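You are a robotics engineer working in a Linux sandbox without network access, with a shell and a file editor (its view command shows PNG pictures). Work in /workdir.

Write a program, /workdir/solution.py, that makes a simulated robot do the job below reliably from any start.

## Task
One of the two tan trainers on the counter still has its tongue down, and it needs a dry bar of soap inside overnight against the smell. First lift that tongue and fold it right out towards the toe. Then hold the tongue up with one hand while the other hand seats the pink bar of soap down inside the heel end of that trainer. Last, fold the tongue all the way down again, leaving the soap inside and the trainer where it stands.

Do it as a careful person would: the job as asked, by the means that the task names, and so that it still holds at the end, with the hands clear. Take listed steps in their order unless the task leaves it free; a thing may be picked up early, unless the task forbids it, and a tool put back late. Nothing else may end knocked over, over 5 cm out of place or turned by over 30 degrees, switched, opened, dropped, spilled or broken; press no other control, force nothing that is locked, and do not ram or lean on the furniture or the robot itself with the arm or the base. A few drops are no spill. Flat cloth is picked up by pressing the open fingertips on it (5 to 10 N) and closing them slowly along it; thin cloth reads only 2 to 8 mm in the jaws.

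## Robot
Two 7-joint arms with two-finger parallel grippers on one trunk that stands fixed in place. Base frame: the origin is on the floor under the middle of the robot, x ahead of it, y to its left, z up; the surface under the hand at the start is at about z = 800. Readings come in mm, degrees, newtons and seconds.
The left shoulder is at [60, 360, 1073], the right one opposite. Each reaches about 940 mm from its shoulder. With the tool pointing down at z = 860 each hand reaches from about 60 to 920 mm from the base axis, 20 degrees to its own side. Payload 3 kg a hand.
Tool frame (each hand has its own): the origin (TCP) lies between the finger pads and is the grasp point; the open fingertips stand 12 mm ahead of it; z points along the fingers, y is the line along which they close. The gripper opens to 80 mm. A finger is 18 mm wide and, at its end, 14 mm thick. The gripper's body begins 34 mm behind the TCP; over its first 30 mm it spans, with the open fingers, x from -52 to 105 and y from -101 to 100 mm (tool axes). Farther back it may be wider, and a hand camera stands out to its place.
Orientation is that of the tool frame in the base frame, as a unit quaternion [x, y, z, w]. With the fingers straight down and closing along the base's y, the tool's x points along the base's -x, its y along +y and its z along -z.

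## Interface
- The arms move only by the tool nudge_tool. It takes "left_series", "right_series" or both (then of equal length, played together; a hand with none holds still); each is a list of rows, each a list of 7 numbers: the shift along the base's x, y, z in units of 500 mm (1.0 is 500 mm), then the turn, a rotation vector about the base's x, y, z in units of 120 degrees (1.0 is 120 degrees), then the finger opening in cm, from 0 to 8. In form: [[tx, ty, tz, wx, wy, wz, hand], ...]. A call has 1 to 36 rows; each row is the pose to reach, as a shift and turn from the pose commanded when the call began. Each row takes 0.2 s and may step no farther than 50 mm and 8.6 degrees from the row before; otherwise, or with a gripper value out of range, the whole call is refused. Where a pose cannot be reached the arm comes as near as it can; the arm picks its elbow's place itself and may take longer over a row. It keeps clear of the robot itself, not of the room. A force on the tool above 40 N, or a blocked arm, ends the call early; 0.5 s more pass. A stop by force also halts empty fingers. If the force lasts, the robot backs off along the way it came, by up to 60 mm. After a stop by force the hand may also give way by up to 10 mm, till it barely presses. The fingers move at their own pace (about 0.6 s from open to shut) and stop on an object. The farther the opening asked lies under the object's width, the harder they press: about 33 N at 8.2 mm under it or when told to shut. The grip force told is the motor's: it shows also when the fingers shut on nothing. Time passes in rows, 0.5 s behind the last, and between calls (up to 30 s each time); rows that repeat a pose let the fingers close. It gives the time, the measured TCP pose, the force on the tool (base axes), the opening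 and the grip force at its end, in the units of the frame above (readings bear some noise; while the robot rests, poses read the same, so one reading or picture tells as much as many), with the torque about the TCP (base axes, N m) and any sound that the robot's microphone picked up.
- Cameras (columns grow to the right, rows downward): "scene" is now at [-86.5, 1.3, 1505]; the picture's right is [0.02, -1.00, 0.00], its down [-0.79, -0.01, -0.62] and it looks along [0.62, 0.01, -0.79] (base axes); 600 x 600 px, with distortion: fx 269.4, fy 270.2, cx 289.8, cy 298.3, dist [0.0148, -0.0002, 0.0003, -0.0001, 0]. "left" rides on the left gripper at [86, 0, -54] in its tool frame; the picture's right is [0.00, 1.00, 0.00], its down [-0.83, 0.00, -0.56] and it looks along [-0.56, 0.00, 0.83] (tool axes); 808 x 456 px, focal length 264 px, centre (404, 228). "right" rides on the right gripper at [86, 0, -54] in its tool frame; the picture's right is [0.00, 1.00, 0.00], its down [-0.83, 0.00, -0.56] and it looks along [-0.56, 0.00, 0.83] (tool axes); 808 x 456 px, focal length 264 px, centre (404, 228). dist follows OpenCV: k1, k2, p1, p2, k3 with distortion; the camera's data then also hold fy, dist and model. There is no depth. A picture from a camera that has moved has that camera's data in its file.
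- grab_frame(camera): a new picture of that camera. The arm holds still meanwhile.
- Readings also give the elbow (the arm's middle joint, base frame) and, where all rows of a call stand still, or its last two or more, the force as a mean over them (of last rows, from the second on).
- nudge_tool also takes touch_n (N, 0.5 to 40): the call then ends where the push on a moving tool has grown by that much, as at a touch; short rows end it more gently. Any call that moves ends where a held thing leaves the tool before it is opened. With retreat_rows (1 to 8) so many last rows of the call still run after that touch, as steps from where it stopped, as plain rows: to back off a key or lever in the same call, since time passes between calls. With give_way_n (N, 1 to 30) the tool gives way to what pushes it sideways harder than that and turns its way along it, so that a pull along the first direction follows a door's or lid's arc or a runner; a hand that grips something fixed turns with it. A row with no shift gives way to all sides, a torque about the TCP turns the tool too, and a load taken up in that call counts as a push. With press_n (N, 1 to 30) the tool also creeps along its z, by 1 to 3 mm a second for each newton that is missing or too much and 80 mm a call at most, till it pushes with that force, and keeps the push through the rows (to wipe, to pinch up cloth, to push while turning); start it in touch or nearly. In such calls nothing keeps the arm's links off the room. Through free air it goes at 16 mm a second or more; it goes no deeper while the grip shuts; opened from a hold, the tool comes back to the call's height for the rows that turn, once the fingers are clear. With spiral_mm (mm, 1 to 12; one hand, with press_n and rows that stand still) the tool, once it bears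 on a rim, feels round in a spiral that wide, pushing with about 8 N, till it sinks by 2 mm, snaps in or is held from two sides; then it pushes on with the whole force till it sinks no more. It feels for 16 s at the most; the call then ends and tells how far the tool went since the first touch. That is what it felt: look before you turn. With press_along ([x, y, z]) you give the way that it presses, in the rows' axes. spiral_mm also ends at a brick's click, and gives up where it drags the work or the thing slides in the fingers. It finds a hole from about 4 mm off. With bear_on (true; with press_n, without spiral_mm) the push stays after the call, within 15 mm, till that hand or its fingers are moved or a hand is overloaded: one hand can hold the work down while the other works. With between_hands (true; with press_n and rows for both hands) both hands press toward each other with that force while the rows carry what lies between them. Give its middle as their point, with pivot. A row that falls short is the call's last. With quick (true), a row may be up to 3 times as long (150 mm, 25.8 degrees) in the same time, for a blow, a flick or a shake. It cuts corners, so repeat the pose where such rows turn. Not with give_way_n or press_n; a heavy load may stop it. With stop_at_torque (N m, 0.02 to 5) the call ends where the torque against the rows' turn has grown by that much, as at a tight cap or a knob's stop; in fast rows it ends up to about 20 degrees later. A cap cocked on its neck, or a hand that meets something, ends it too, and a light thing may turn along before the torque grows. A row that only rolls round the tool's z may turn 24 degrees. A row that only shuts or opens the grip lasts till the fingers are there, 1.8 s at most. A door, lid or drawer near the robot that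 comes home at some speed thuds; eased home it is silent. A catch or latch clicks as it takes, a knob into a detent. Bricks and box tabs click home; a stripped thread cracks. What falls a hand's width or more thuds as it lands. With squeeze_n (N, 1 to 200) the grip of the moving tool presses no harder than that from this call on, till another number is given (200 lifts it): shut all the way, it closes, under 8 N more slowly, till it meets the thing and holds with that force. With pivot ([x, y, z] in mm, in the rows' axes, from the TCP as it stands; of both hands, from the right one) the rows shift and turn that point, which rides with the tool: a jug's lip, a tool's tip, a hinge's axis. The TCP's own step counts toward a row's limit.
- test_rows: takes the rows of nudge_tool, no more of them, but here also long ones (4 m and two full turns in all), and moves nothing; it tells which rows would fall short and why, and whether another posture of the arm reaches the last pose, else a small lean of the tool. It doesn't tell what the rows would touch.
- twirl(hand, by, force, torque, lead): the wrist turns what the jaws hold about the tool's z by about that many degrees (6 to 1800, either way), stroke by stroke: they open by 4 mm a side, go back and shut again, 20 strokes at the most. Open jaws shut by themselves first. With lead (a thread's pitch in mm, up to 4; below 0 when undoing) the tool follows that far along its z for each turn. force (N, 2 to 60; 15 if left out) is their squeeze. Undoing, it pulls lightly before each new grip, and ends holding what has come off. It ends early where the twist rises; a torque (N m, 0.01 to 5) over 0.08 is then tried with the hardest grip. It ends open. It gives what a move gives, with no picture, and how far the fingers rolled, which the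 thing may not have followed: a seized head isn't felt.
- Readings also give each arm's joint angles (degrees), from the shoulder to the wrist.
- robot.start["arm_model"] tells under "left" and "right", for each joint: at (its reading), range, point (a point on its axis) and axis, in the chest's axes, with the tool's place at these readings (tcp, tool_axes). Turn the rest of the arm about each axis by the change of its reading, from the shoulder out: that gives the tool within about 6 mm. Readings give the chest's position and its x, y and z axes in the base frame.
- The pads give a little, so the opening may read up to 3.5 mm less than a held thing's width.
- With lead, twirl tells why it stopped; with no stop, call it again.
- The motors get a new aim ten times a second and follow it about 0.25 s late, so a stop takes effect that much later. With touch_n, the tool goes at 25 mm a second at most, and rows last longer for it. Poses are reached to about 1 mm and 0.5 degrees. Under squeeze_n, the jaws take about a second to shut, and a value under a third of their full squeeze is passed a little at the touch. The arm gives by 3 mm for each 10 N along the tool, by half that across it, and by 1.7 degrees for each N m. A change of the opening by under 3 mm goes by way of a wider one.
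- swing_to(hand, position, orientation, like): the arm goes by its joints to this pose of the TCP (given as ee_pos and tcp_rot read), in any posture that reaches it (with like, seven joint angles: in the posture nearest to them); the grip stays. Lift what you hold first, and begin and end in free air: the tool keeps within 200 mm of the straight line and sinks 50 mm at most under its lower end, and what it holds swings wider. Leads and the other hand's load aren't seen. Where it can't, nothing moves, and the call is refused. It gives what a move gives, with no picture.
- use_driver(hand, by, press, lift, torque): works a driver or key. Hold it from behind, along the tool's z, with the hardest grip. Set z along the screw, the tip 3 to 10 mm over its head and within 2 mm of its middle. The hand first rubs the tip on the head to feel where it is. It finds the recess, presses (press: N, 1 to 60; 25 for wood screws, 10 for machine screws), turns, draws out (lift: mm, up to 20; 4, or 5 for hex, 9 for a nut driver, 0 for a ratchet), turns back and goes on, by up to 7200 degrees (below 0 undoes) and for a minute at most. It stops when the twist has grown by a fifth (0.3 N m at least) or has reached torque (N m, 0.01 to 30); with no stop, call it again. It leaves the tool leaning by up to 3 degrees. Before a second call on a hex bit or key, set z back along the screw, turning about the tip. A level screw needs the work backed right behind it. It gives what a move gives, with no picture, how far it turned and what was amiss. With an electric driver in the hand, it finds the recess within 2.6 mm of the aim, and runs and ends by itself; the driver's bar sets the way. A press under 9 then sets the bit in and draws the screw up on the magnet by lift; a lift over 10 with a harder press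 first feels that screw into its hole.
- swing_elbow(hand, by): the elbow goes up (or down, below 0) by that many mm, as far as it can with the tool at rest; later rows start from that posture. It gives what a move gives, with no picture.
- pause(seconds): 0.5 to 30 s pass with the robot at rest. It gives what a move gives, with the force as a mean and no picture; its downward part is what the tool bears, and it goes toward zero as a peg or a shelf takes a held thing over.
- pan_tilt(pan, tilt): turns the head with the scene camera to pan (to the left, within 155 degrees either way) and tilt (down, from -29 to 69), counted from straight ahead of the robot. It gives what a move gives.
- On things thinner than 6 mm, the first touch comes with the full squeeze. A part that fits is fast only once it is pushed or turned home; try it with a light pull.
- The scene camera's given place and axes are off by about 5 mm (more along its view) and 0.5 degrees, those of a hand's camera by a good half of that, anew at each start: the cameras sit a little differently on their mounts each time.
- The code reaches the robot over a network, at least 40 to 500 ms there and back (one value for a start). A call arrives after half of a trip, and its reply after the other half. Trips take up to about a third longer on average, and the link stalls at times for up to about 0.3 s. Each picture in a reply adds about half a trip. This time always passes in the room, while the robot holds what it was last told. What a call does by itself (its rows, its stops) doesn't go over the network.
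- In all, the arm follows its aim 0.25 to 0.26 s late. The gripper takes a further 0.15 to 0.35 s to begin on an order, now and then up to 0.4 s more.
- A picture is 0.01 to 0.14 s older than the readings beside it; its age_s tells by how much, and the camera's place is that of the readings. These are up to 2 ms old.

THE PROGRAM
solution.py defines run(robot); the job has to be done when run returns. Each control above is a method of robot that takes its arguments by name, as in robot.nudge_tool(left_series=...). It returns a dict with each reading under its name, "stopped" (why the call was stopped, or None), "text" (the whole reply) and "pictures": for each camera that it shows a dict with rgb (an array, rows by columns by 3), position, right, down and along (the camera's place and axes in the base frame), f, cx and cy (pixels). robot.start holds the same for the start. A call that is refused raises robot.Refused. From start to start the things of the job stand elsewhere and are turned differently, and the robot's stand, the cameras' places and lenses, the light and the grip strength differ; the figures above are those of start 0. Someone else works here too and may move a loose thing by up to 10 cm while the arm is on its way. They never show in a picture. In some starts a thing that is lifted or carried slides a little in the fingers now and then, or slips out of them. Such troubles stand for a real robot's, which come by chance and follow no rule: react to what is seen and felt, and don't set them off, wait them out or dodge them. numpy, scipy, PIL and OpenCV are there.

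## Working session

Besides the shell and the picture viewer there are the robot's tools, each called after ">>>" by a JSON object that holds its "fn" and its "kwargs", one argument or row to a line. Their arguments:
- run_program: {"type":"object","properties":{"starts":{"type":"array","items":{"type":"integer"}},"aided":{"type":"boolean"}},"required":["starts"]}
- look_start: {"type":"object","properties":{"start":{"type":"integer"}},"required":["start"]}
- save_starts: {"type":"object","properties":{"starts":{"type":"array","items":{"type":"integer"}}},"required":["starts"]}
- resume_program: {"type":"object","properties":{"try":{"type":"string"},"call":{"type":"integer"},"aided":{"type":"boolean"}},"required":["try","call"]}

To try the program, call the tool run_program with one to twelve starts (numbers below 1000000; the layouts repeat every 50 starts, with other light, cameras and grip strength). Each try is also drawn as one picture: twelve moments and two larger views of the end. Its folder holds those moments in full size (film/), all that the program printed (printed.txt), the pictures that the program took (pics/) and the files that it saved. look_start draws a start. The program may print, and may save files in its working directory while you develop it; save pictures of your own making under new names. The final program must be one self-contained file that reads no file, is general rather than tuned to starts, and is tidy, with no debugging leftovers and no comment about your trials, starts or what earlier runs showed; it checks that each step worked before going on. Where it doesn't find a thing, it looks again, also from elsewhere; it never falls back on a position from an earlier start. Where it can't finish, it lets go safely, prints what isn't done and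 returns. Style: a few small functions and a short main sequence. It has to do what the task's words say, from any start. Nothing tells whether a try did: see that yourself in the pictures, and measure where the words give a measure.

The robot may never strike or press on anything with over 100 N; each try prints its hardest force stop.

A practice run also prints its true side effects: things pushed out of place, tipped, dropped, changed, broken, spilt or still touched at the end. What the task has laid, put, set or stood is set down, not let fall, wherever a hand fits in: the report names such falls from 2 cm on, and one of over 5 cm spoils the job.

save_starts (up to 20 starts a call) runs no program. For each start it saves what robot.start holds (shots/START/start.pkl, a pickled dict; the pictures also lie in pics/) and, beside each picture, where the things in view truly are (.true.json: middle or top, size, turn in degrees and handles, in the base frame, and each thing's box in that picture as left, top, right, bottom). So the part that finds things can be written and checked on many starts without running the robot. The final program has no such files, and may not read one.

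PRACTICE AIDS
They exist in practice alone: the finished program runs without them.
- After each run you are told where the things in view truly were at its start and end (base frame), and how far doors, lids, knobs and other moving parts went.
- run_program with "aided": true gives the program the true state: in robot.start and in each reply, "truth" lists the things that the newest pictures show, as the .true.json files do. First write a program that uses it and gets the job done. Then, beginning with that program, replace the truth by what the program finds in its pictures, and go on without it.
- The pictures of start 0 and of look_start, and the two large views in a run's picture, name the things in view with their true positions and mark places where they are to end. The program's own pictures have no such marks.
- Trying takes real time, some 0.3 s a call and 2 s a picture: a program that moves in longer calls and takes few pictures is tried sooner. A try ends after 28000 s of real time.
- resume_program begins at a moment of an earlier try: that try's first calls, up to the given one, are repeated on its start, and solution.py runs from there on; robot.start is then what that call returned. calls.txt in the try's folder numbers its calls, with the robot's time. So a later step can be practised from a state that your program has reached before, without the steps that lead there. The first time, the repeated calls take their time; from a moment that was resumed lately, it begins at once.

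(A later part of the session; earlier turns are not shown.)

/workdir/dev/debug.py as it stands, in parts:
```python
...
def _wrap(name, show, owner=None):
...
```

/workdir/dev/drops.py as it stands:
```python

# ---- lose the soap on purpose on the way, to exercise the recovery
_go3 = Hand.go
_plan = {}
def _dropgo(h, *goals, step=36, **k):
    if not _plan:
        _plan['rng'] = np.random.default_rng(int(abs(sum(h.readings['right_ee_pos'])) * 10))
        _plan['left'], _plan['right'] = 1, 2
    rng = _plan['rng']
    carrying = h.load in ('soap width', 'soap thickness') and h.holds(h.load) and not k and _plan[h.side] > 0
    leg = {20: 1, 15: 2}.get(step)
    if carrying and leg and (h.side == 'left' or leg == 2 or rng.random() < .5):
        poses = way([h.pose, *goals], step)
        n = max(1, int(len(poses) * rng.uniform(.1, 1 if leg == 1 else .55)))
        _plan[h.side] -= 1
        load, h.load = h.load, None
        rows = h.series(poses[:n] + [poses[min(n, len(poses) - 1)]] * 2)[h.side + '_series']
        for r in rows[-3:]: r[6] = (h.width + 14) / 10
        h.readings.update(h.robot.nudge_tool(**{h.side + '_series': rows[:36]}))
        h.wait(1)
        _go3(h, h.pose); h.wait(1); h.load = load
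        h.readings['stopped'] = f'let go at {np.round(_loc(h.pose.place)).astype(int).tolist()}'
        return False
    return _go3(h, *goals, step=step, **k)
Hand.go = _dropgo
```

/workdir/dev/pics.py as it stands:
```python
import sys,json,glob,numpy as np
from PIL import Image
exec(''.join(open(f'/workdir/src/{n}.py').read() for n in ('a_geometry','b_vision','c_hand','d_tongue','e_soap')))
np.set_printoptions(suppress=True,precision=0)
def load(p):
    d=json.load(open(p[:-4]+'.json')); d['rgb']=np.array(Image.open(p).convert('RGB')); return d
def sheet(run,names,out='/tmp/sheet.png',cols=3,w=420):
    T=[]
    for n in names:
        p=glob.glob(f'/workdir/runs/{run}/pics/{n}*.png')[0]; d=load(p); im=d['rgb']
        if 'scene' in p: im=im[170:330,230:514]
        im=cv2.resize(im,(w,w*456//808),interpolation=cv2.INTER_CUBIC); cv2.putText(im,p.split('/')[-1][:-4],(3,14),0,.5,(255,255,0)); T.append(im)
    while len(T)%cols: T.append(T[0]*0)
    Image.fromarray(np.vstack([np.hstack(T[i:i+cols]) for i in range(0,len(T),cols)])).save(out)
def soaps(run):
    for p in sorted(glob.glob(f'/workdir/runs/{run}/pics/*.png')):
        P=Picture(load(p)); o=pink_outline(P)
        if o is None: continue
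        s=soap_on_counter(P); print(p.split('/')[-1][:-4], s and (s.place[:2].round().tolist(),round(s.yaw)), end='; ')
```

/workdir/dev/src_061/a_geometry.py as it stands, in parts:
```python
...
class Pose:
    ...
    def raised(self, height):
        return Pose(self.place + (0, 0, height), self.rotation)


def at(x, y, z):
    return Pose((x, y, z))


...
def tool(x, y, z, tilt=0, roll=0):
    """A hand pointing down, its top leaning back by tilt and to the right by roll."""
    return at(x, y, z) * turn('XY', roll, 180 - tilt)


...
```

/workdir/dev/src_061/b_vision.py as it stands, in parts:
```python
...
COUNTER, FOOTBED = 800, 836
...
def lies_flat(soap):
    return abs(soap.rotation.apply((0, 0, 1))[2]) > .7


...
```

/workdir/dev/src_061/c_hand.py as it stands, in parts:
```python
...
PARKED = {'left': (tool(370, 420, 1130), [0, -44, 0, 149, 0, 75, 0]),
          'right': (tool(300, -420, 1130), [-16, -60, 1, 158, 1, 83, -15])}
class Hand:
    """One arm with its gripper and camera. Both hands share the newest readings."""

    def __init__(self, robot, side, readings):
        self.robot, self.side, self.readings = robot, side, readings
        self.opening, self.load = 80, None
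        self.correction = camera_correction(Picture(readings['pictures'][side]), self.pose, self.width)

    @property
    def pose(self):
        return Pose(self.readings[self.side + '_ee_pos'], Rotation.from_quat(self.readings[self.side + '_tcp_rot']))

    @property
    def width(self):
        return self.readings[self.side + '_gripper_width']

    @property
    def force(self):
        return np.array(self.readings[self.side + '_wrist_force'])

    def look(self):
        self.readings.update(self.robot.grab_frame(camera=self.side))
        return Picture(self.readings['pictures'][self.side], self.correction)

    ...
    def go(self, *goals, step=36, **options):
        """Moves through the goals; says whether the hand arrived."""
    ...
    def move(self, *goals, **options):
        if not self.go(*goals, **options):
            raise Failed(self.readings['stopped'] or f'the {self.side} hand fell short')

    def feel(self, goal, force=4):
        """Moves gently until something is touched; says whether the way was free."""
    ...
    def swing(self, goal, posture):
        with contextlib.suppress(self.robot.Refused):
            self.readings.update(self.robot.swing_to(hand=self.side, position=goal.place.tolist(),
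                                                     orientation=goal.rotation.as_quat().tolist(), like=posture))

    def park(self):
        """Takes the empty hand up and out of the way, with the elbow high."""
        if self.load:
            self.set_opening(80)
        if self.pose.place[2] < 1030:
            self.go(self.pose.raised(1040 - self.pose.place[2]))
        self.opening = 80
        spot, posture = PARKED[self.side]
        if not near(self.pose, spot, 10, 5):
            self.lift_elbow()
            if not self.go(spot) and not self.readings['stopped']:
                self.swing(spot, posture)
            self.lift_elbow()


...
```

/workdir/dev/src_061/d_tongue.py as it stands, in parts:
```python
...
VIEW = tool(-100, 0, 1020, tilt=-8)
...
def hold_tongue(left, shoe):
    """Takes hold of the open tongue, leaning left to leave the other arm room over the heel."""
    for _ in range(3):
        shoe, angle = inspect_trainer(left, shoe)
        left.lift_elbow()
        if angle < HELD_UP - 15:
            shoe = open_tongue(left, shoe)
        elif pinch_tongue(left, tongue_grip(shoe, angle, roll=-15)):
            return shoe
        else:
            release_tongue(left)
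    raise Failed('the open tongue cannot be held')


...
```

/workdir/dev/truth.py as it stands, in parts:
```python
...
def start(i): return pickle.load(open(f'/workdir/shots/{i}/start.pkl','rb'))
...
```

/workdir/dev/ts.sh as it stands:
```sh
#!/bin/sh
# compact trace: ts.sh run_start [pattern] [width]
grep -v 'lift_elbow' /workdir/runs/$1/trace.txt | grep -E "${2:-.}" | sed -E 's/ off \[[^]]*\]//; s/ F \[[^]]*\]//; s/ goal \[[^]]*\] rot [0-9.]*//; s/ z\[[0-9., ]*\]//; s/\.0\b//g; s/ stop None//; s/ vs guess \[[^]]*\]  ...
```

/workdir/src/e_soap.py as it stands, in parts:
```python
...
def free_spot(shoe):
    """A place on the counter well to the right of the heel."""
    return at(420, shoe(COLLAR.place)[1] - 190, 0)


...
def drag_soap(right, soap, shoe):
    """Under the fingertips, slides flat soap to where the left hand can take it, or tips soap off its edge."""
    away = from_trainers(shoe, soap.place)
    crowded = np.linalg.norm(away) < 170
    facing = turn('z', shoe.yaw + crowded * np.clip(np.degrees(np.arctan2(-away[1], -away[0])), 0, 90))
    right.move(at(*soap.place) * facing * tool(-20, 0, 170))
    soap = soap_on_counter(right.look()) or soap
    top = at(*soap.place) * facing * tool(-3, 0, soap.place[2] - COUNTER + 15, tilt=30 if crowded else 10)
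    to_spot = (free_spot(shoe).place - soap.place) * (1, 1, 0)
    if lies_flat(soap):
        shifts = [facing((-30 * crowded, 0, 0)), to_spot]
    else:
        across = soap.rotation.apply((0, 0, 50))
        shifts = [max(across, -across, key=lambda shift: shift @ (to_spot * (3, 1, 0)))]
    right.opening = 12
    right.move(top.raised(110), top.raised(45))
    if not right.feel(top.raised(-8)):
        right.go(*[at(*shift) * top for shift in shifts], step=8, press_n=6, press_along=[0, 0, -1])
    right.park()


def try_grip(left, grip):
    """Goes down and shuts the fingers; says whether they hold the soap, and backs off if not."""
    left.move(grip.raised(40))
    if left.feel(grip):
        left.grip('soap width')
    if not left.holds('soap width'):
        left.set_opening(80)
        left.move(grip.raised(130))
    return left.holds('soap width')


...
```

```bash
cd /workdir; grep -B4 -A0 'hold_tongue done' runs/066_start20/trace.txt | grep -v 'grip left\|^--' | sed -E 's/ off \[[^]]*\]//; s/ F \[[^]]*\]//; s/\| soap \[[^]]*\] y\S+ t\S+ z\[[^]]*\]//; s/\.0\b//g; s/([0-9])\.[0-9]+/\1/g; s/, /,/g; s/  */ /g' | cut -c1-110 | grep -v 'hold_tongue'; grep 'fit_trainer' runs/066_start20/trace.txt | sed -E 's/ *([0-9]+) fit_trainer \[([0-9]+)\.[0-9], ([0-9]+)\.[0-9].*yaw ([0-9.]+) angle ([0-9]+).*/\1:\2,\3,y\4,a\5/' | tr '\n' ' '
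```

```text
 153 fit_trainer [761,73,0] yaw 8 angle 152 tongue 152 [-0,-0]
 156 lift_elbow left [284,307,1306] [4,31,27,84,-9,74,40] None
 165 feel left True at [87,1,909] w 79 tongue 152 [-0,-0]
 338 fit_trainer [760,75,0] yaw 9 angle 153 tongue 152 [-0,-0]
 340 lift_elbow left [289,317,1303] [-1,33,35,84,-13,75,43] None
 348 feel left True at [88,0,909] w 79 tongue 152 [-0,-0]
 510 fit_trainer [761,76,0] yaw 9 angle 154 tongue 153 [-0,-0]
 513 lift_elbow left [240,213,1303] [-130,-32,148,84,21,76,24] None
 521 feel left True at [87,2,907] w 80 tongue 153 [-0,-0]
 733 fit_trainer [760,77,0] yaw 9 angle 155 tongue 155 [0,-0]
 736 lift_elbow left [241,209,1301] [-129,-33,146,84,22,76,23] None
 745 feel left True at [89,2,905] w 79 tongue 155 [0,-0]
 975 fit_trainer [760,80,0] yaw 10 angle 156 tongue 155 [-0,-0]
 978 lift_elbow left [240,214,1302] [-130,-32,147,84,22,76,24] None
 986 feel left True at [88,0,904] w 80 tongue 155 [-0,-0]
 1121 fit_trainer [760,80,0] yaw 10 angle 156 tongue 155 [-0,-0]
 1123 lift_elbow left [241,215,1305] [-130,-32,148,85,21,76,24] None
 1131 feel left True at [88,2,904] w 80 tongue 155 [-0,-0]
 1266 fit_trainer [760,83,0] yaw 11 angle 157 tongue 156 [-0,-1]
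 1268 lift_elbow left [243,214,1299] [-130,-33,147,84,22,76,25] None
 1276 feel left True at [89,-1,902] w 80 tongue 156 [-0,-1]
 1546 fit_trainer [760,82,0] yaw 11 angle 157 tongue 156 [-0,0]
 1549 lift_elbow left [236,212,1302] [-129,-32,146,85,22,76,25] None
 1557 feel left True at [89,0,903] w 79 tongue 156 [-0,0]
 1664 fit_trainer [760,84,0] yaw 11 angle 158 tongue 157 [-0,-0]
 1667 lift_elbow left [265,275,1313] [20,28,6,86,2,73,36] None
 1675 feel left True at [87,2,903] w 79 tongue 157 [-0,-0]
17:759,72,y8.2,a0 19:759,73,y8.3,a0 50:761,74,y8.5,a153 52:761,74,y8.6,a152 101:761,73,y8.5,a152 153:761,73,y8.6,a152 206:760,75,y9.0,a153 285:760,75,y8.8,a154 338:760,75,y9.0,a153 390:760,76,y9.2,a154 510:761,76,y9.0,a154 556:760,77,y9.6,a155 636:760,77,y9.6,a156 680:760,77,y9.6,a156 733:760,77,y9.6,a155 800:760,80,y10.3,a156 874:760,79,y10.3,a157 921:760,79,y10.3,a156 975:760,80,y10.3,a156 1041:760,79,y10.3,a156 1121:760,80,y10.4,a156 1188:760,82,y11.0,a157 1266:760,83,y11.1,a157 1334:759,82,y11.1,a157 1404:760,83,y11.2,a157 1449:760,82,y11.1,a157 1495:760,82,y11.2,a157 1546:760,82,y11.1,a157 1612:760,83,y11.3,a157 1664:760,84,y11.3,a158 1788:759,85,y12.1,a158 1791:760,85,y12.0,a158 1820:758,85,y12.2,a1 1833:757,84,y11.9,a0 
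```

```bash
cd /workdir; grep -E 'lift_elbow left|pick_soap done|hand_over|hold_tongue done' runs/066_start20/trace.txt | sed -E 's/\|.*//; s/lift_elbow left \[[^]]*\]//; s/RAISED.*/X/; s/, /,/g; s/ None//; s/  */ /g' | awk '$1>330 && $1<740 || $1=="hand_over"' | cut -c1-50 | tr '\n' ';' | cut -c1-1500; echo; python - <<'E'
import re,glob,pickle
n=f=0; fl=[]
for p in sorted(glob.glob('/workdir/runs/0[3-6]*/trace.txt')):
    last=None
    for l in open(p):
        m=re.search(r'lift_elbow left \[.*?\] \[(.*?)\]',l)
        if m: last=[int(x) for x in m[1].split(',')]
        if 'hold_tongue done' in l and last:
            n+=1
            if abs(last[0])>60: fl.append((p.split('/')[-2],last[0]))
print(n,fl)
S=pickle.load(open('/workdir/shots/0/start.pkl','rb'))
print([j['range'] for j in S['arm_model']['left']['joints']] if isinstance(S['arm_model']['left'],dict) else S['arm_model']['left'][0])
E
```

```text
 hand_over X; hand_over X; 335 hand_over done ; 340 [-1,33,35,84,-13,75,43]; 353 hold_tongue done ; 371 [5,60,28,36,-13,76,29]; 376 [-21,-46,8,150,6,76,-17]; 394 [6,30,25,82,-7,77,40]; 398 [-12,-45,1,150,1,75,-11]; 485 pick_soap done ; 508 hand_over done ; 513 [-130,-32,148,84,21,76,24]; 525 hold_tongue done ; 536 [-153,-62,144,34,44,81,16]; 542 [-159,50,156,149,-19,79,8]; 560 [-128,-32,144,83,22,79,23]; 565 [-160,50,156,149,-18,78,8]; 618 pick_soap done ; hand_over X; 627 [-101,-29,140,88,30,87,30]; 632 [-160,50,156,149,-18,79,8]; 639 [-128,-32,145,82,22,79,24]; 644 [-160,50,156,149,-18,78,8]; 661 pick_soap done ; hand_over X; 672 [-82,-9,129,124,63,38,20]; 677 [-162,50,157,149,-18,79,7]; 684 [-131,-31,149,82,20,78,25]; 689 [-161,49,157,149,-18,79,8]; 707 pick_soap done ; 731 hand_over done ; 736 [-129,-33,146,84,22,76,23]; hand_over X; hand_over X; hand_over X; hand_over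 X; hand_over X;

111 [('031_start49', -84), ('032_start49', -93), ('035_start49', -86), ('058_start54', -111), ('058_start73', -132), ('058_start99', -90), ('058_start99', -90), ('060_start99', -97), ('066_start20', -130), ('066_start20', -129), ('066_start20', -130), ('066_start20', -130), ('066_start20', -130), ('066_start20', -129), ('066_start28', -117), ('066_start28', -121), ('066_start28', -127), ('066_start4', -102), ('066_start46', -134), ('066_start46', -132), ('066_start49', -94), ('066_start49', -94), ('066_start49', -91)]Traceback (most recent call last):
  File "<stdin>", line 13, in <module>
KeyError: 'joints'
```

```bash
cd /workdir && python - <<'E'
import re,glob,collections
c=collections.Counter()
for p in sorted(glob.glob('/workdir/runs/0[4-6]*/trace.txt')):
    if int(p.split('/')[-2][:3])<44: continue
    for l in open(p):
        m=re.search(r'lift_elbow (\w+) \[.*?\] \[(.*?)\]',l)
        if m:
            j=[int(x) for x in m[2].split(',')]
            if j[3]>140: c[m[1],abs(j[0])>100]+=1
print(c)
p='src/c_hand.py'; s=open(p).read()
s=s.replace('''    def look(self):
''','''    @property
    def turned_over(self):
        """Whether the shoulder has turned over, which keeps the elbow from rising."""
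        return abs(self.readings[self.side + '_joint angles'][0]) > 100

    def look(self):
''')
s=s.replace('''            if not self.go(spot) and not self.readings['stopped']:
''','''            if (not self.go(spot) or self.turned_over) and not self.readings['stopped']:
''')
open(p,'w').write(s)
p='src/d_tongue.py'; s=open(p).read()
s=s.replace('''room over the heel."""
    for _ in range(3):
''','''room over the heel."""
    if left.turned_over:
        left.park()
    for _ in range(3):
''')
open(p,'w').write(s)
p='src/e_soap.py'; s=open(p).read()
old=s[s.index("    top = at(*soap.place) * facing"):s.index("def try_grip")]
s=s.replace(old,'''    to_spot = (free_spot(shoe).place - soap.place) * (1, 1, 0)
    if lies_flat(soap):
        shifts = [facing((-30, 0, 0)), to_spot] if crowded else [to_spot]
        # The fingertips press behind the middle, or the soap rocks and they slide off it.
        offset = facing((4, 0, 0)) - 5 * shifts[0] / max(np.linalg.norm(shifts[0]), 1)
    else:
        across = soap.rotation.apply((0, 0, 50))
        shifts = [max(across, -across, key=lambda shift: shift @ (to_spot * (3, 1, 0)))]
        offset = facing((-3, 0, 0))
    top = at(*soap.place + offset) * facing * tool(0, 0, soap.place[2] - COUNTER + 15, tilt=30 if crowded else 10)
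    right.opening = 12
    right.move(top.raised(110), top.raised(45))
    if not right.feel(top.raised(-8)):
        for shift in shifts:
            if right.pose.place[2] > COUNTER + 25:
                right.go(at(*shift) * top, step=8, press_n=6, press_along=[0, 0, -1])
    right.park()


''')
open(p,'w').write(s)
E
sed -n '/^def drag_soap/,/^def try_grip/p' src/e_soap.py
```

```text
Counter({('left', False): 327, ('right', False): 248, ('left', True): 69, ('right', True): 62})
def drag_soap(right, soap, shoe):
    """Under the fingertips, slides flat soap to where the left hand can take it, or tips soap off its edge."""
    away = from_trainers(shoe, soap.place)
    crowded = np.linalg.norm(away) < 170
    facing = turn('z', shoe.yaw + crowded * np.clip(np.degrees(np.arctan2(-away[1], -away[0])), 0, 90))
    right.move(at(*soap.place) * facing * tool(-20, 0, 170))
    soap = soap_on_counter(right.look()) or soap
    to_spot = (free_spot(shoe).place - soap.place) * (1, 1, 0)
    if lies_flat(soap):
        shifts = [facing((-30, 0, 0)), to_spot] if crowded else [to_spot]
        # The fingertips press behind the middle, or the soap rocks and they slide off it.
        offset = facing((4, 0, 0)) - 5 * shifts[0] / max(np.linalg.norm(shifts[0]), 1)
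    else:
        across = soap.rotation.apply((0, 0, 50))
        shifts = [max(across, -across, key=lambda shift: shift @ (to_spot * (3, 1, 0)))]
        offset = facing((-3, 0, 0))
    top = at(*soap.place + offset) * facing * tool(0, 0, soap.place[2] - COUNTER + 15, tilt=30 if crowded else 10)
    right.opening = 12
    right.move(top.raised(110), top.raised(45))
    if not right.feel(top.raised(-8)):
        for shift in shifts:
            if right.pose.place[2] > COUNTER + 25:
                right.go(at(*shift) * top, step=8, press_n=6, press_along=[0, 0, -1])
    right.park()


def try_grip(left, grip):
```

```bash
cd /workdir && python - <<'E'
p='src/c_hand.py'; s=open(p).read()
s=s.replace('''            if (not self.go(spot) or self.turned_over) and not self.readings['stopped']:
''','''            if not self.go(spot) and not self.readings['stopped']:
''')
open(p,'w').write(s)
p='src/d_tongue.py'; s=open(p).read()
s=s.replace('''    if left.turned_over:
        left.park()
''','''    if left.turned_over:
        left.park()
        left.swing(*PARKED['left'])
''')
open(p,'w').write(s)
E
cat >> dev/debug.py <<'E'
_wrap('swing', lambda r, h, *a: f"{h.side} -> {np.round(h.readings[h.side + '_joint angles']).astype(int).tolist()} {h.readings['stopped']}", Hand)
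E
cat src/*.py dev/debug.py dev/drops.py > solution.py; python -m py_compile solution.py
```

```text
(no output)
```

>>> {"fn": "run_program", "kwargs": {
  "starts": [20,28,23,35,46,26],
  "aided": true
}}

```text
start 20: the program ran to its end; ended at 1523 s after 887 calls; force stops 18, the hardest at 45 N; side effects: soap bar tipped; soap bar was dropped, not set down; bar of soap was let fall 8 cm into its place; picture: runs/067_start20/film.png
truly, at the start (base frame, mm): right shoe tongue middle [702.0, 65.0, 904.0], turned to -0.0 degrees (shut 0.0, open 160.0); bar of soap middle [489.0, -174.0, 815.0], turned 7.0 degrees; inside of the right trainer top [695.0, 61.0, 836.0], turned 8.0 degrees; toothbrush middle [738.0, 338.0, 863.0], turned 51.0 degrees; shoelace middle [633.0, -191.0, 802.0]; shoelace middle [632.0, -335.0, 802.0]; clear plastic box middle [747.0, 337.0, 830.0], turned -78.0 degrees; left tan trainer middle [711.0, 192.0, 861.0], turned 10.0 degrees; left shoe tongue middle [836.0, 214.0, 892.0], turned to 159.7 degrees (shut 0.0, open 160.0); tile cleaner bottle trigger middle [897.0, -306.0, 1025.0], turned to -0.0 degrees (shut 0.0, open 20.0); spray head middle [869.0, 633.0, 1105.0], turned to 0.0 degrees (shut -25.0, open 30.0); clear lid middle [746.0, 341.0, 802.0], turned -78.0 degrees; dial middle [770.0, -350.0, 848.0], turned to 0.0 degrees (shut 0.0, open 355.0); sponge middle [800.0, -265.0, 816.0]; right tan trainer middle [694.0, 63.0, 861.0], turned 8.0 degrees; kitchen timer middle [770.0, -350.0, 817.0], turned -100.0 degrees
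truly, at the end (base frame, mm): right shoe tongue middle [838.0, 98.0, 900.0], turned to 152.7 degrees (shut 0.0, open 160.0); bar of soap middle [430.0, -137.0, 843.0], turned -137.0 degrees; inside of the right trainer top [714.0, 73.0, 836.0], turned 10.0 degrees; dryer door middle [646.0, -606.0, 1022.0], turned to 0.0 degrees (shut 0.0, open 115.0)
truly, parts that move: right shoe tongue turns from 0 (shut) to 160 (open) degrees: -0 at the start, -0 to 159 on the way, 152.7 at the end; left shoe tongue turns from 0 (shut) to 160 (open) degrees: 159.7 at the start, 159.7 to 159.8 on the way, 159.8 at the end; tile cleaner bottle trigger turns from 0 (shut) to 20 (open) degrees: -0 at the start, -0 to -0 on the way, -0 at the end; spray head turns from -25 (shut) to 30 (open) degrees: 0 at the start, 0 to 0 on the way, 0 at the end; dial turns from 0 (shut) to 355 (open) degrees: 0 at the start, 0 to 0 on the way, 0 at the end; dryer door turns from 0 (shut) to 115 (open) degrees: 0 at the start, 0 to 0 on the way, 0 at the end

Looking at the soap again: stopped in row 7 (right hand): the force on the tool passed its limit at 43 N (the readings are from after the stop); the commanded pose is now the measured one.
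Looking at the soap again: stopped in row 7 (right hand): the force on the tool passed its limit at 40 N (the readings are from after the stop); the commanded pose is now the measured one.
Looking at the soap again: stopped in row 7 (right hand): the force on the tool passed its limit at 43 N (the readings are from after the stop); the commanded pose is now the measured one.
Looking at the soap again: stopped in row 7 (right hand): the force on the tool passed its limit at 40 N (the readings are from after the stop); the commanded pose is now the measured one.
Looking at the soap again: stopped in row 7 (right hand): the force on the tool passed its limit at 40 N (the readings are from after the stop); the commanded pose is now the measured one.
Looking at the soap again: stopped in row 7 (right hand): the force on the tool passed its limit at 40 N (the readings are from after the stop); the commanded pose is now the measured one.
Looking at the soap again: stopped in row 7 (right hand): the force on the tool passed its limit at 40 N (the readings are from after the stop); the commanded pose is now the measured one.
Looking at the soap again: stopped in row 7 (right hand): the force on the tool passed its limit at 40 N (the readings are from after the stop); the commanded pose is now the measured one.
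Looking at the soap again: stopped in row 7 (right hand): the force on the tool passed its limit at 40 N (the readings are from after the stop); the commanded pose is now the measured one.
Looking at the soap again: stopped in row 7 (right hand): the force on the tool passed its limit at 40 N (the readings are from after the stop); the commanded pose is now the measured one.
Looking at the soap again: stopped in row 7 (right hand): the force on the tool passed its limit at 40 N (the readings are from after the stop); the commanded pose is now the measured one.
Looking at the soap again: stopped in row 13 (left hand): the held thing left the tool; the commanded pose is now the measured one.
Looking at the soap again: the soap cannot be picked up.
Looking at the soap again: the soap cannot be picked up.
Looking at the soap again: the soap cannot be picked up.
Not done: seating the soap in the heel; folding the tongue down over the soap (the soap does not get into the heel).

start 28: the program ran to its end; ended at 950 s after 573 calls; force stops 0; side effects: none; picture: runs/067_start28/film.png
truly, at the start (base frame, mm): right shoe tongue middle [652.0, 115.0, 904.0], turned to -0.0 degrees (shut 0.0, open 160.0); bar of soap middle [374.0, -14.0, 815.0], turned 20.0 degrees; inside of the right trainer top [645.0, 111.0, 836.0], turned 8.0 degrees; tile cleaner bottle trigger middle [847.0, -256.0, 1025.0], turned to -0.0 degrees (shut 0.0, open 20.0); left tan trainer middle [661.0, 242.0, 861.0], turned 10.0 degrees; toothbrush middle [688.0, 388.0, 863.0], turned 51.0 degrees; left shoe tongue middle [786.0, 264.0, 892.0], turned to 159.7 degrees (shut 0.0, open 160.0); bottle cap middle [904.0, 176.0, 1028.0], turned -140.0 degrees; right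 tan trainer middle [644.0, 113.0, 861.0], turned 8.0 degrees; clear plastic box middle [697.0, 387.0, 830.0], turned -78.0 degrees; dial middle [720.0, -300.0, 848.0], turned to 0.0 degrees (shut 0.0, open 355.0); clear lid middle [696.0, 391.0, 802.0], turned -78.0 degrees; shoelace middle [583.0, -141.0, 802.0]; tile cleaner bottle middle [860.0, -290.0, 935.0], turned -70.0 degrees; sponge middle [750.0, -215.0, 816.0]; dryer door middle [596.0, -556.0, 1022.0], turned to 0.0 degrees (shut 0.0, open 115.0)
truly, at the end (base frame, mm): right shoe tongue middle [654.0, 121.0, 904.0], turned to -0.0 degrees (shut 0.0, open 160.0); bar of soap middle [568.0, 106.0, 851.0], turned -1.0 degrees; inside of the right trainer top [647.0, 118.0, 836.0], turned 8.0 degrees; dryer door middle [596.0, -556.0, 1022.0], turned to 0.0 degrees (shut 0.0, open 115.0); toothbrush middle [688.0, 388.0, 863.0], turned 51.0 degrees; left tan trainer middle [661.0, 242.0, 861.0], turned 10.0 degrees
truly, parts that move: right shoe tongue turns from 0 (shut) to 160 (open) degrees: -0 at the start, -0 to 158.9 on the way, -0 at the end; tile cleaner bottle trigger turns from 0 (shut) to 20 (open) degrees: -0 at the start, -0 to -0 on the way, -0 at the end; left shoe tongue turns from 0 (shut) to 160 (open) degrees: 159.7 at the start, 159.7 to 159.7 on the way, 159.7 at the end; dial turns from 0 (shut) to 355 (open) degrees: 0 at the start, 0 to 0 on the way, 0 at the end; dryer door turns from 0 (shut) to 115 (open) degrees: 0 at the start, 0 to 0 on the way, 0 at the end
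Looking at the soap again: let go at [-325, -93, 950].
Looking at the soap again: let go at [-150, -120, 975].
Looking at the soap again: let go at [-149, -119, 975].
Looking at the soap again: the right hand fell short.
Looking at the soap again: the right hand has lost its grip on the soap.
Looking at the soap again: stopped in row 13 (left hand): the held thing left the tool; the commanded pose is now the measured one.
Looking at the soap again: stopped in row 13 (left hand): the held thing left the tool; the commanded pose is now the measured one.
Looking at the soap again: stopped in row 9 (left hand): the held thing left the tool; the commanded pose is now the measured one.
Done: the soap lies in the heel and the tongue is down.

start 23: the program ran to its end; ended at 679 s after 355 calls; force stops 0; side effects: none; picture: runs/067_start23/film.png
truly, at the start (base frame, mm): right shoe tongue middle [652.0, 64.0, 904.0], turned to -0.0 degrees (shut 0.0, open 160.0); bar of soap middle [472.0, -214.0, 815.0], turned 122.0 degrees; inside of the right trainer top [645.0, 61.0, 836.0], turned 8.0 degrees; toothbrush middle [688.0, 338.0, 863.0], turned 51.0 degrees; tile cleaner bottle trigger middle [847.0, -306.0, 1025.0], turned to -0.0 degrees (shut 0.0, open 20.0); left shoe tongue middle [786.0, 214.0, 892.0], turned to 159.7 degrees (shut 0.0, open 160.0); shoelace middle [583.0, -191.0, 802.0]; bottle cap middle [904.0, 126.0, 1028.0], turned -140.0 degrees; left tan trainer middle [661.0, 192.0, 861.0], turned 10.0 degrees; clear plastic box middle [697.0, 336.0, 830.0], turned -78.0 degrees; spray switch middle [799.0, 637.0, 1125.0], turned to -0.0 degrees (shut 0.0, open 22.0); shoelace middle [582.0, -336.0, 802.0]; dial middle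 [720.0, -350.0, 848.0], turned to 0.0 degrees (shut 0.0, open 355.0); spray head middle [819.0, 633.0, 1105.0], turned to 0.0 degrees (shut -25.0, open 30.0); dryer door middle [596.0, -606.0, 1022.0], turned to 0.0 degrees (shut 0.0, open 115.0); clear lid middle [696.0, 341.0, 802.0], turned -78.0 degrees
truly, at the end (base frame, mm): right shoe tongue middle [651.0, 67.0, 904.0], turned to -0.0 degrees (shut 0.0, open 160.0); bar of soap middle [566.0, 52.0, 851.0], turned -165.0 degrees; inside of the right trainer top [645.0, 64.0, 836.0], turned 9.0 degrees; dryer door middle [596.0, -606.0, 1022.0], turned to 0.0 degrees (shut 0.0, open 115.0); toothbrush middle [688.0, 338.0, 863.0], turned 51.0 degrees; shoelace middle [582.0, -336.0, 802.0]
truly, parts that move: right shoe tongue turns from 0 (shut) to 160 (open) degrees: -0 at the start, -0 to 160 on the way, -0 at the end; tile cleaner bottle trigger turns from 0 (shut) to 20 (open) degrees: -0 at the start, -0 to -0 on the way, -0 at the end; left shoe tongue turns from 0 (shut) to 160 (open) degrees: 159.7 at the start, 159.7 to 159.7 on the way, 159.7 at the end; spray switch turns from 0 (shut) to 22 (open) degrees: -0 at the start, -0 to -0 on the way, -0 at the end; dial turns from 0 (shut) to 355 (open) degrees: 0 at the start, 0 to 0 on the way, 0 at the end; spray head turns from -25 (shut) to 30 (open) degrees: 0 at the start, 0 to 0 on the way, 0 at the end; dryer door turns from 0 (shut) to 115 (open) degrees: 0 at the start, 0 to 0 on the way, 0 at the end
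Looking at the soap again: let go at [-310, -201, 913].
Looking at the soap again: let go at [-145, -64, 976].
Looking at the soap again: let go at [-171, -126, 978].
Done: the soap lies in the heel and the tongue is down.

start 35: the program ran to its end; ended at 681 s after 420 calls; force stops 0; side effects: soap bar was dropped, not set down; picture: runs/067_start35/film.png
truly, at the start (base frame, mm): right shoe tongue middle [602.0, 115.0, 904.0], turned to -0.0 degrees (shut 0.0, open 160.0); bar of soap middle [558.0, -26.0, 815.0], turned 14.0 degrees; inside of the right trainer top [595.0, 111.0, 836.0], turned 8.0 degrees; tile cleaner bottle trigger middle [797.0, -256.0, 1025.0], turned to -0.0 degrees (shut 0.0, open 20.0); toothbrush middle [638.0, 388.0, 863.0], turned 51.0 degrees; left shoe tongue middle [736.0, 264.0, 892.0], turned to 159.7 degrees (shut 0.0, open 160.0); clear plastic box middle [647.0, 387.0, 830.0], turned -78.0 degrees; bottle cap middle [854.0, 176.0, 1028.0], turned -140.0 degrees; left tan trainer middle [611.0, 242.0, 861.0], turned 10.0 degrees; clear lid middle [646.0, 391.0, 802.0], turned -78.0 degrees; shoelace middle [533.0, -141.0, 802.0]; bottle cap middle [942.0, 217.0, 1118.0], turned -125.0 degrees; sponge middle [700.0, -215.0, 816.0]; dial middle [670.0, -300.0, 848.0], turned to 0.0 degrees (shut 0.0, open 355.0); spray head middle [769.0, 683.0, 1105.0], turned to 0.0 degrees (shut -25.0, open 30.0); right tan trainer middle [594.0, 113.0, 861.0], turned 8.0 degrees
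truly, at the end (base frame, mm): right shoe tongue middle [602.0, 115.0, 904.0], turned to -0.0 degrees (shut 0.0, open 160.0); bar of soap middle [518.0, 98.0, 851.0], turned 1.0 degrees; inside of the right trainer top [595.0, 111.0, 836.0], turned 9.0 degrees; dryer door middle [546.0, -556.0, 1022.0], turned to 0.0 degrees (shut 0.0, open 115.0); toothbrush middle [638.0, 388.0, 863.0], turned 51.0 degrees; clear plastic box middle [647.0, 387.0, 830.0], turned -78.0 degrees; left tan trainer middle [611.0, 242.0, 861.0], turned 10.0 degrees; shoelace middle [532.0, -285.0, 802.0]; clear lid middle [646.0, 391.0, 802.0], turned -78.0 degrees; dryer heat knob middle [547.0, -625.0, 836.0], turned to 0.0 degrees (shut 0.0, open 90.0)
truly, parts that move: right shoe tongue turns from 0 (shut) to 160 (open) degrees: -0 at the start, -0 to 160 on the way, -0 at the end; tile cleaner bottle trigger turns from 0 (shut) to 20 (open) degrees: -0 at the start, -0 to -0 on the way, -0 at the end; left shoe tongue turns from 0 (shut) to 160 (open) degrees: 159.7 at the start, 159.7 to 159.7 on the way, 159.7 at the end; dial turns from 0 (shut) to 355 (open) degrees: 0 at the start, 0 to 0 on the way, 0 at the end; spray head turns from -25 (shut) to 30 (open) degrees: 0 at the start, 0 to 0 on the way, 0 at the end; dryer door turns from 0 (shut) to 115 (open) degrees: 0 at the start, 0 to 0 on the way, 0 at the end; dryer heat knob turns from 0 (shut) to 90 (open) degrees: 0 at the start, 0 to 0 on the way, 0 at the end
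Looking at the soap again: let go at [-241, -167, 930].
Looking at the soap again: let go at [-214, -159, 988].
Looking at the soap again: stopped in row 15 (left hand): the held thing left the tool; the commanded pose is now the measured one.
Looking at the soap again: let go at [-150, -122, 975].
Looking at the soap again: stopped in row 8 (left hand): the held thing left the tool; the commanded pose is now the measured one.
Done: the soap lies in the heel and the tongue is down.

start 46: the program ran to its end; ended at 543 s after 336 calls; force stops 0; side effects: soap bar was dropped, not set down; picture: runs/067_start46/film.png
truly, at the start (base frame, mm): right shoe tongue middle [702.0, 64.0, 904.0], turned to -0.0 degrees (shut 0.0, open 160.0); bar of soap middle [513.0, -94.0, 815.0], turned 18.0 degrees; inside of the right trainer top [695.0, 61.0, 836.0], turned 8.0 degrees; tile cleaner bottle trigger middle [897.0, -306.0, 1025.0], turned to -0.0 degrees (shut 0.0, open 20.0); left tan trainer middle [711.0, 192.0, 861.0], turned 10.0 degrees; toothbrush middle [738.0, 338.0, 863.0], turned 51.0 degrees; left shoe tongue middle [836.0, 214.0, 892.0], turned to 159.7 degrees (shut 0.0, open 160.0); clear plastic box middle [747.0, 336.0, 830.0], turned -78.0 degrees; right tan trainer middle [694.0, 63.0, 861.0], turned 8.0 degrees; clear lid middle [746.0, 341.0, 802.0], turned -78.0 degrees; bottle cap middle [954.0, 126.0, 1028.0], turned -140.0 degrees; dial middle [770.0, -350.0, 848.0], turned to 0.0 degrees (shut 0.0, open 355.0); shoelace middle [633.0, -191.0, 802.0]; sponge middle [800.0, -265.0, 816.0]; shoelace middle [632.0, -336.0, 802.0]; tile cleaner bottle middle [910.0, -340.0, 935.0], turned -70.0 degrees
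truly, at the end (base frame, mm): right shoe tongue middle [701.0, 63.0, 904.0], turned to -0.0 degrees (shut 0.0, open 160.0); bar of soap middle [625.0, 49.0, 850.0], turned 3.0 degrees; inside of the right trainer top [695.0, 59.0, 836.0], turned 10.0 degrees; dryer door middle [646.0, -606.0, 1022.0], turned to 0.0 degrees (shut 0.0, open 115.0)
truly, parts that move: right shoe tongue turns from 0 (shut) to 160 (open) degrees: -0 at the start, -0 to 157 on the way, -0 at the end; tile cleaner bottle trigger turns from 0 (shut) to 20 (open) degrees: -0 at the start, -0 to -0 on the way, -0 at the end; left shoe tongue turns from 0 (shut) to 160 (open) degrees: 159.7 at the start, 159.7 to 159.7 on the way, 159.7 at the end; dial turns from 0 (shut) to 355 (open) degrees: 0 at the start, 0 to 0 on the way, 0 at the end; dryer door turns from 0 (shut) to 115 (open) degrees: 0 at the start, 0 to 0 on the way, 0 at the end
Looking at the soap again: let go at [-344, -152, 972].
Looking at the soap again: let go at [-147, -77, 974].
Looking at the soap again: let go at [-295, -152, 990].
Done: the soap lies in the heel and the tongue is down.

start 26: the program ran to its end; ended at 764 s after 418 calls; force stops 0; side effects: none; picture: runs/067_start26/film.png
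truly, at the start (base frame, mm): right shoe tongue middle [702.0, 64.0, 904.0], turned to -0.0 degrees (shut 0.0, open 160.0); bar of soap middle [467.0, -74.0, 815.0], turned 88.0 degrees; inside of the right trainer top [695.0, 61.0, 836.0], turned 8.0 degrees; toothbrush middle [738.0, 338.0, 863.0], turned 51.0 degrees; tile cleaner bottle trigger middle [897.0, -306.0, 1025.0], turned to -0.0 degrees (shut 0.0, open 20.0); clear plastic box middle [747.0, 336.0, 830.0], turned -78.0 degrees; left tan trainer middle [711.0, 192.0, 861.0], turned 10.0 degrees; clear lid middle [746.0, 341.0, 802.0], turned -78.0 degrees; left shoe tongue middle [836.0, 214.0, 892.0], turned to 159.7 degrees (shut 0.0, open 160.0); shoelace middle [633.0, -191.0, 802.0]; dial middle [770.0, -350.0, 848.0], turned to 0.0 degrees (shut 0.0, open 355.0); spray head middle [869.0, 633.0, 1105.0], turned to 0.0 degrees (shut -25.0, open 30.0); sponge middle [800.0, -265.0, 816.0]; shoelace middle [632.0, -336.0, 802.0]; right tan trainer middle [694.0, 63.0, 861.0], turned 8.0 degrees; kitchen timer middle [770.0, -350.0, 817.0], turned -100.0 degrees
truly, at the end (base frame, mm): right shoe tongue middle [703.0, 67.0, 904.0], turned to -0.0 degrees (shut 0.0, open 160.0); bar of soap middle [622.0, 51.0, 851.0], turned -1.0 degrees; inside of the right trainer top [696.0, 63.0, 836.0], turned 9.0 degrees; dryer door middle [646.0, -606.0, 1022.0], turned to 0.0 degrees (shut 0.0, open 115.0)
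truly, parts that move: right shoe tongue turns from 0 (shut) to 160 (open) degrees: -0 at the start, -0 to 159.1 on the way, -0 at the end; tile cleaner bottle trigger turns from 0 (shut) to 20 (open) degrees: -0 at the start, -0 to -0 on the way, -0 at the end; left shoe tongue turns from 0 (shut) to 160 (open) degrees: 159.7 at the start, 159.7 to 159.7 on the way, 159.7 at the end; dial turns from 0 (shut) to 355 (open) degrees: 0 at the start, 0 to 0 on the way, 0 at the end; spray head turns from -25 (shut) to 30 (open) degrees: 0 at the start, 0 to 0 on the way, 0 at the end; dryer door turns from 0 (shut) to 115 (open) degrees: 0 at the start, 0 to 0 on the way, 0 at the end
Looking at the soap again: let go at [-330, -137, 969].
Looking at the soap again: let go at [-144, -50, 975].
Looking at the soap again: let go at [-147, -93, 976].
Looking at the soap again: the right hand fell short.
Done: the soap lies in the heel and the tongue is down.
```

```bash
cd /workdir; cut -c1-90 runs/067_start20/printed.txt | uniq -c | head -12; dev/ts.sh 067_start20 'go (right|left) False|drag_soap|draw_back|soap_in_trainer [-0-9]|set_down|pick_grip' 125 | awk '{k=$2$3$6; if(c[k]++<2) print}' | head -24; for s in 26 28; do echo; grep -B14 'RAISED.*short' runs/067_start$s/trace.txt | grep -E 'swing|lift_elbow|go right False' | sed -E 's/ F \[.*//' | cut -c1-120; done
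```

```text
      1 Looking at the soap again: let go at [-335, -157, 986].
      1 Looking at the soap again: let go at [-148, -92, 975].
     18 Looking at the soap again: stopped in row 7 (right hand): the force on the tool passed its
      1 Looking at the soap again: stopped in row 13 (left hand): the held thing left the tool; th
      3 Looking at the soap again: the soap cannot be picked up.
      1 Not done: seating the soap in the heel; folding the tongue down over the soap (the soap do
 211 pick_grip None for [639,-23,815] yaw -170
 221 go right False at [-155,-57,916] w 14 stop stopped in row 7 (right hand): the force on the tool passed its limit at 40 N
 drag_soap RAISED Failed stopped in row 7 (right hand): the force on the tool passed its limit at 40 N (the readings are from
 243 pick_grip None for [639,-23,815] yaw -172
 253 go right False at [-158,-54,916] w 14 stop stopped in row 7 (right hand): the force on the tool passed its limit at 40 N
 drag_soap RAISED Failed stopped in row 7 (right hand): the force on the tool passed its limit at 40 N (the readings are from
 284 go right False at [-159,-58,914] w 14 stop stopped in row 7 (right hand): the force on the tool passed its limit at 40 N
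 314 go right False at [-161,-55,915] w 13 stop stopped in row 7 (right hand): the force on the tool passed its limit at 40 N
 344 go right False at [-166,-56,913] w 13 stop stopped in row 7 (right hand): the force on the tool passed its limit at 40 N
 376 go right False at [-165,-58,911] w 12 stop stopped in row 7 (right hand): the force on the tool passed its limit at 45 N
 407 go right False at [-166,-56,912] w 11 stop stopped in row 7 (right hand): the force on the tool passed its limit at 40 N
 438 go right False at [-163,-57,912] w 11 stop stopped in row 7 (right hand): the force on the tool passed its limit at 43 N
 470 go right False at [-168,-55,911] w 14 stop stopped in row 7 (right hand): the force on the tool passed its limit at 40 N
 500 go right False at [-168,-60,909] w 11 stop stopped in row 7 (right hand): the force on the tool passed its limit at 43 N
 530 go right False at [-171,-58,909] w 11 stop stopped in row 7 (right hand): the force on the tool passed its limit at 40 N
 562 go right False at [-170,-55,911] w 11 stop stopped in row 7 (right hand): the force on the tool passed its limit at 40 N
 593 go right False at [-171,-60,907] w 14 stop stopped in row 7 (right hand): the force on the tool passed its limit at 40 N
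 624 go right False at [-173,-57,908] w 11 stop stopped in row 7 (right hand): the force on the tool passed its limit at 40 N
 656 go right False at [-174,-57,908] w 14 stop stopped in row 7 (right hand): the force on the tool passed its limit at 40 N
 689 go right False at [-175,-58,907] w 14 stop stopped in row 7 (right hand): the force on the tool passed its limit at 40 N
 720 go right False at [-177,-59,905] w 11 stop stopped in row 7 (right hand): the force on the tool passed its limit at 40 N
 751 go right False at [-176,-55,908] w 14 stop stopped in row 7 (right hand): the force on the tool passed its limit at 40 N
 808 drag_soap done | soap [-385,-161,815] y16 t0 tongue 152 [0,-0]
 829 go left False at [-366,-147,974] w 0 stop stopped in row 13 (left hand): the held thing left the tool | soap [-383,-156,

  442 lift_elbow left [241.0, 212.8, 1300.7] [-130, -33, 148, 84, 21, 76, 24] None
  460 go right False at [-140.3, -25.8, 975.2] goal [-139.7, -8.0, 975.0] rot 0.1

  400 lift_elbow left [194.9, 246.5, 1347.2] [-122, -20, 141, 103, 18, 69, 20] None
  430 go right False at [-141.0, -5.3, 952.4] goal [-140.9, -8.0, 975.0] rot 11.1
```

```bash
cd /workdir
grep 'fit_soap' runs/067_start20/trace.txt | awk '$1>205 && $1<225 || $1>1440' | sed -E 's/ vs guess \[[^]]*\] \[[^]]*\]//; s/ tongue.*//; s/\.0\b//g; s/, /,/g' | cut -c1-130 | awk 'NR<=4 || NR>4 && NR<=10'; python - <<'E'
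exec(open('/workdir/dev/pics.py').read())
ps=sorted(glob.glob('/workdir/runs/067_start20/pics/*.png'),key=lambda p:int(p.split('/')[-1].split('_')[0]))
N=[p.split('/')[-1][:-4] for p in ps]
r=[n for n in N if 'right' in n]
print(r[:6],N[-8:])
sheet('067_start20',[r[3],N[-6],N[-5],N[-4],N[-3],N[-2]],w=380)
E
```

```text
  211 fit_soap [-133.9,-79.2,815] yaw -171 misfit 0.6 | soap [-156.6,-70,822] y7 t41 z[792,853]
  211 fit_soap [-149.5,-76.5,829] yaw -163 misfit 0.7 | soap [-156.6,-70,822] y7 t41 z[792,853]
  211 fit_soap [-133.8,-78.9,815] yaw -173 misfit 0.7 | soap [-156.6,-70,822] y7 t41 z[792,853]
  211 fit_soap [-149.3,-76.1,829] yaw -164 misfit 0.6 | soap [-156.6,-70,822] y7 t41 z[792,853]
  218 fit_soap [-157.1,-65.4,815] yaw -173 misfit 1.3 | soap [-156.6,-70,822] y7 t41 z[792,853]
  218 fit_soap [-155.7,-74.2,829] yaw -172 misfit 2.1 | soap [-156.6,-70,822] y7 t41 z[792,853]
 1450 fit_soap [-349.2,-175.6,815] yaw 158 misfit 0.9 | soap [-383.6,-156.7,843] y-137 t90 z[800,887]
 1450 fit_soap [-360.1,-170.9,829] yaw 148 misfit 1.1 | soap [-383.6,-156.7,843] y-137 t90 z[800,887]
 1457 fit_soap [-377.7,-163.2,815] yaw -72 misfit 14.5 | soap [-383.6,-156.7,843] y-137 t90 z[800,887]
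 1457 fit_soap [-381.9,-167.1,829] yaw -68 misfit 3.1 | soap [-383.6,-156.7,843] y-137 t90 z[800,887]
['000_right', '100_right', '123_right', '158_right', '179_right', '199_right'] ['890_scene', '893_left', '899_scene', '901_right', '910_scene', '913_left', '919_scene', '921_right']
```

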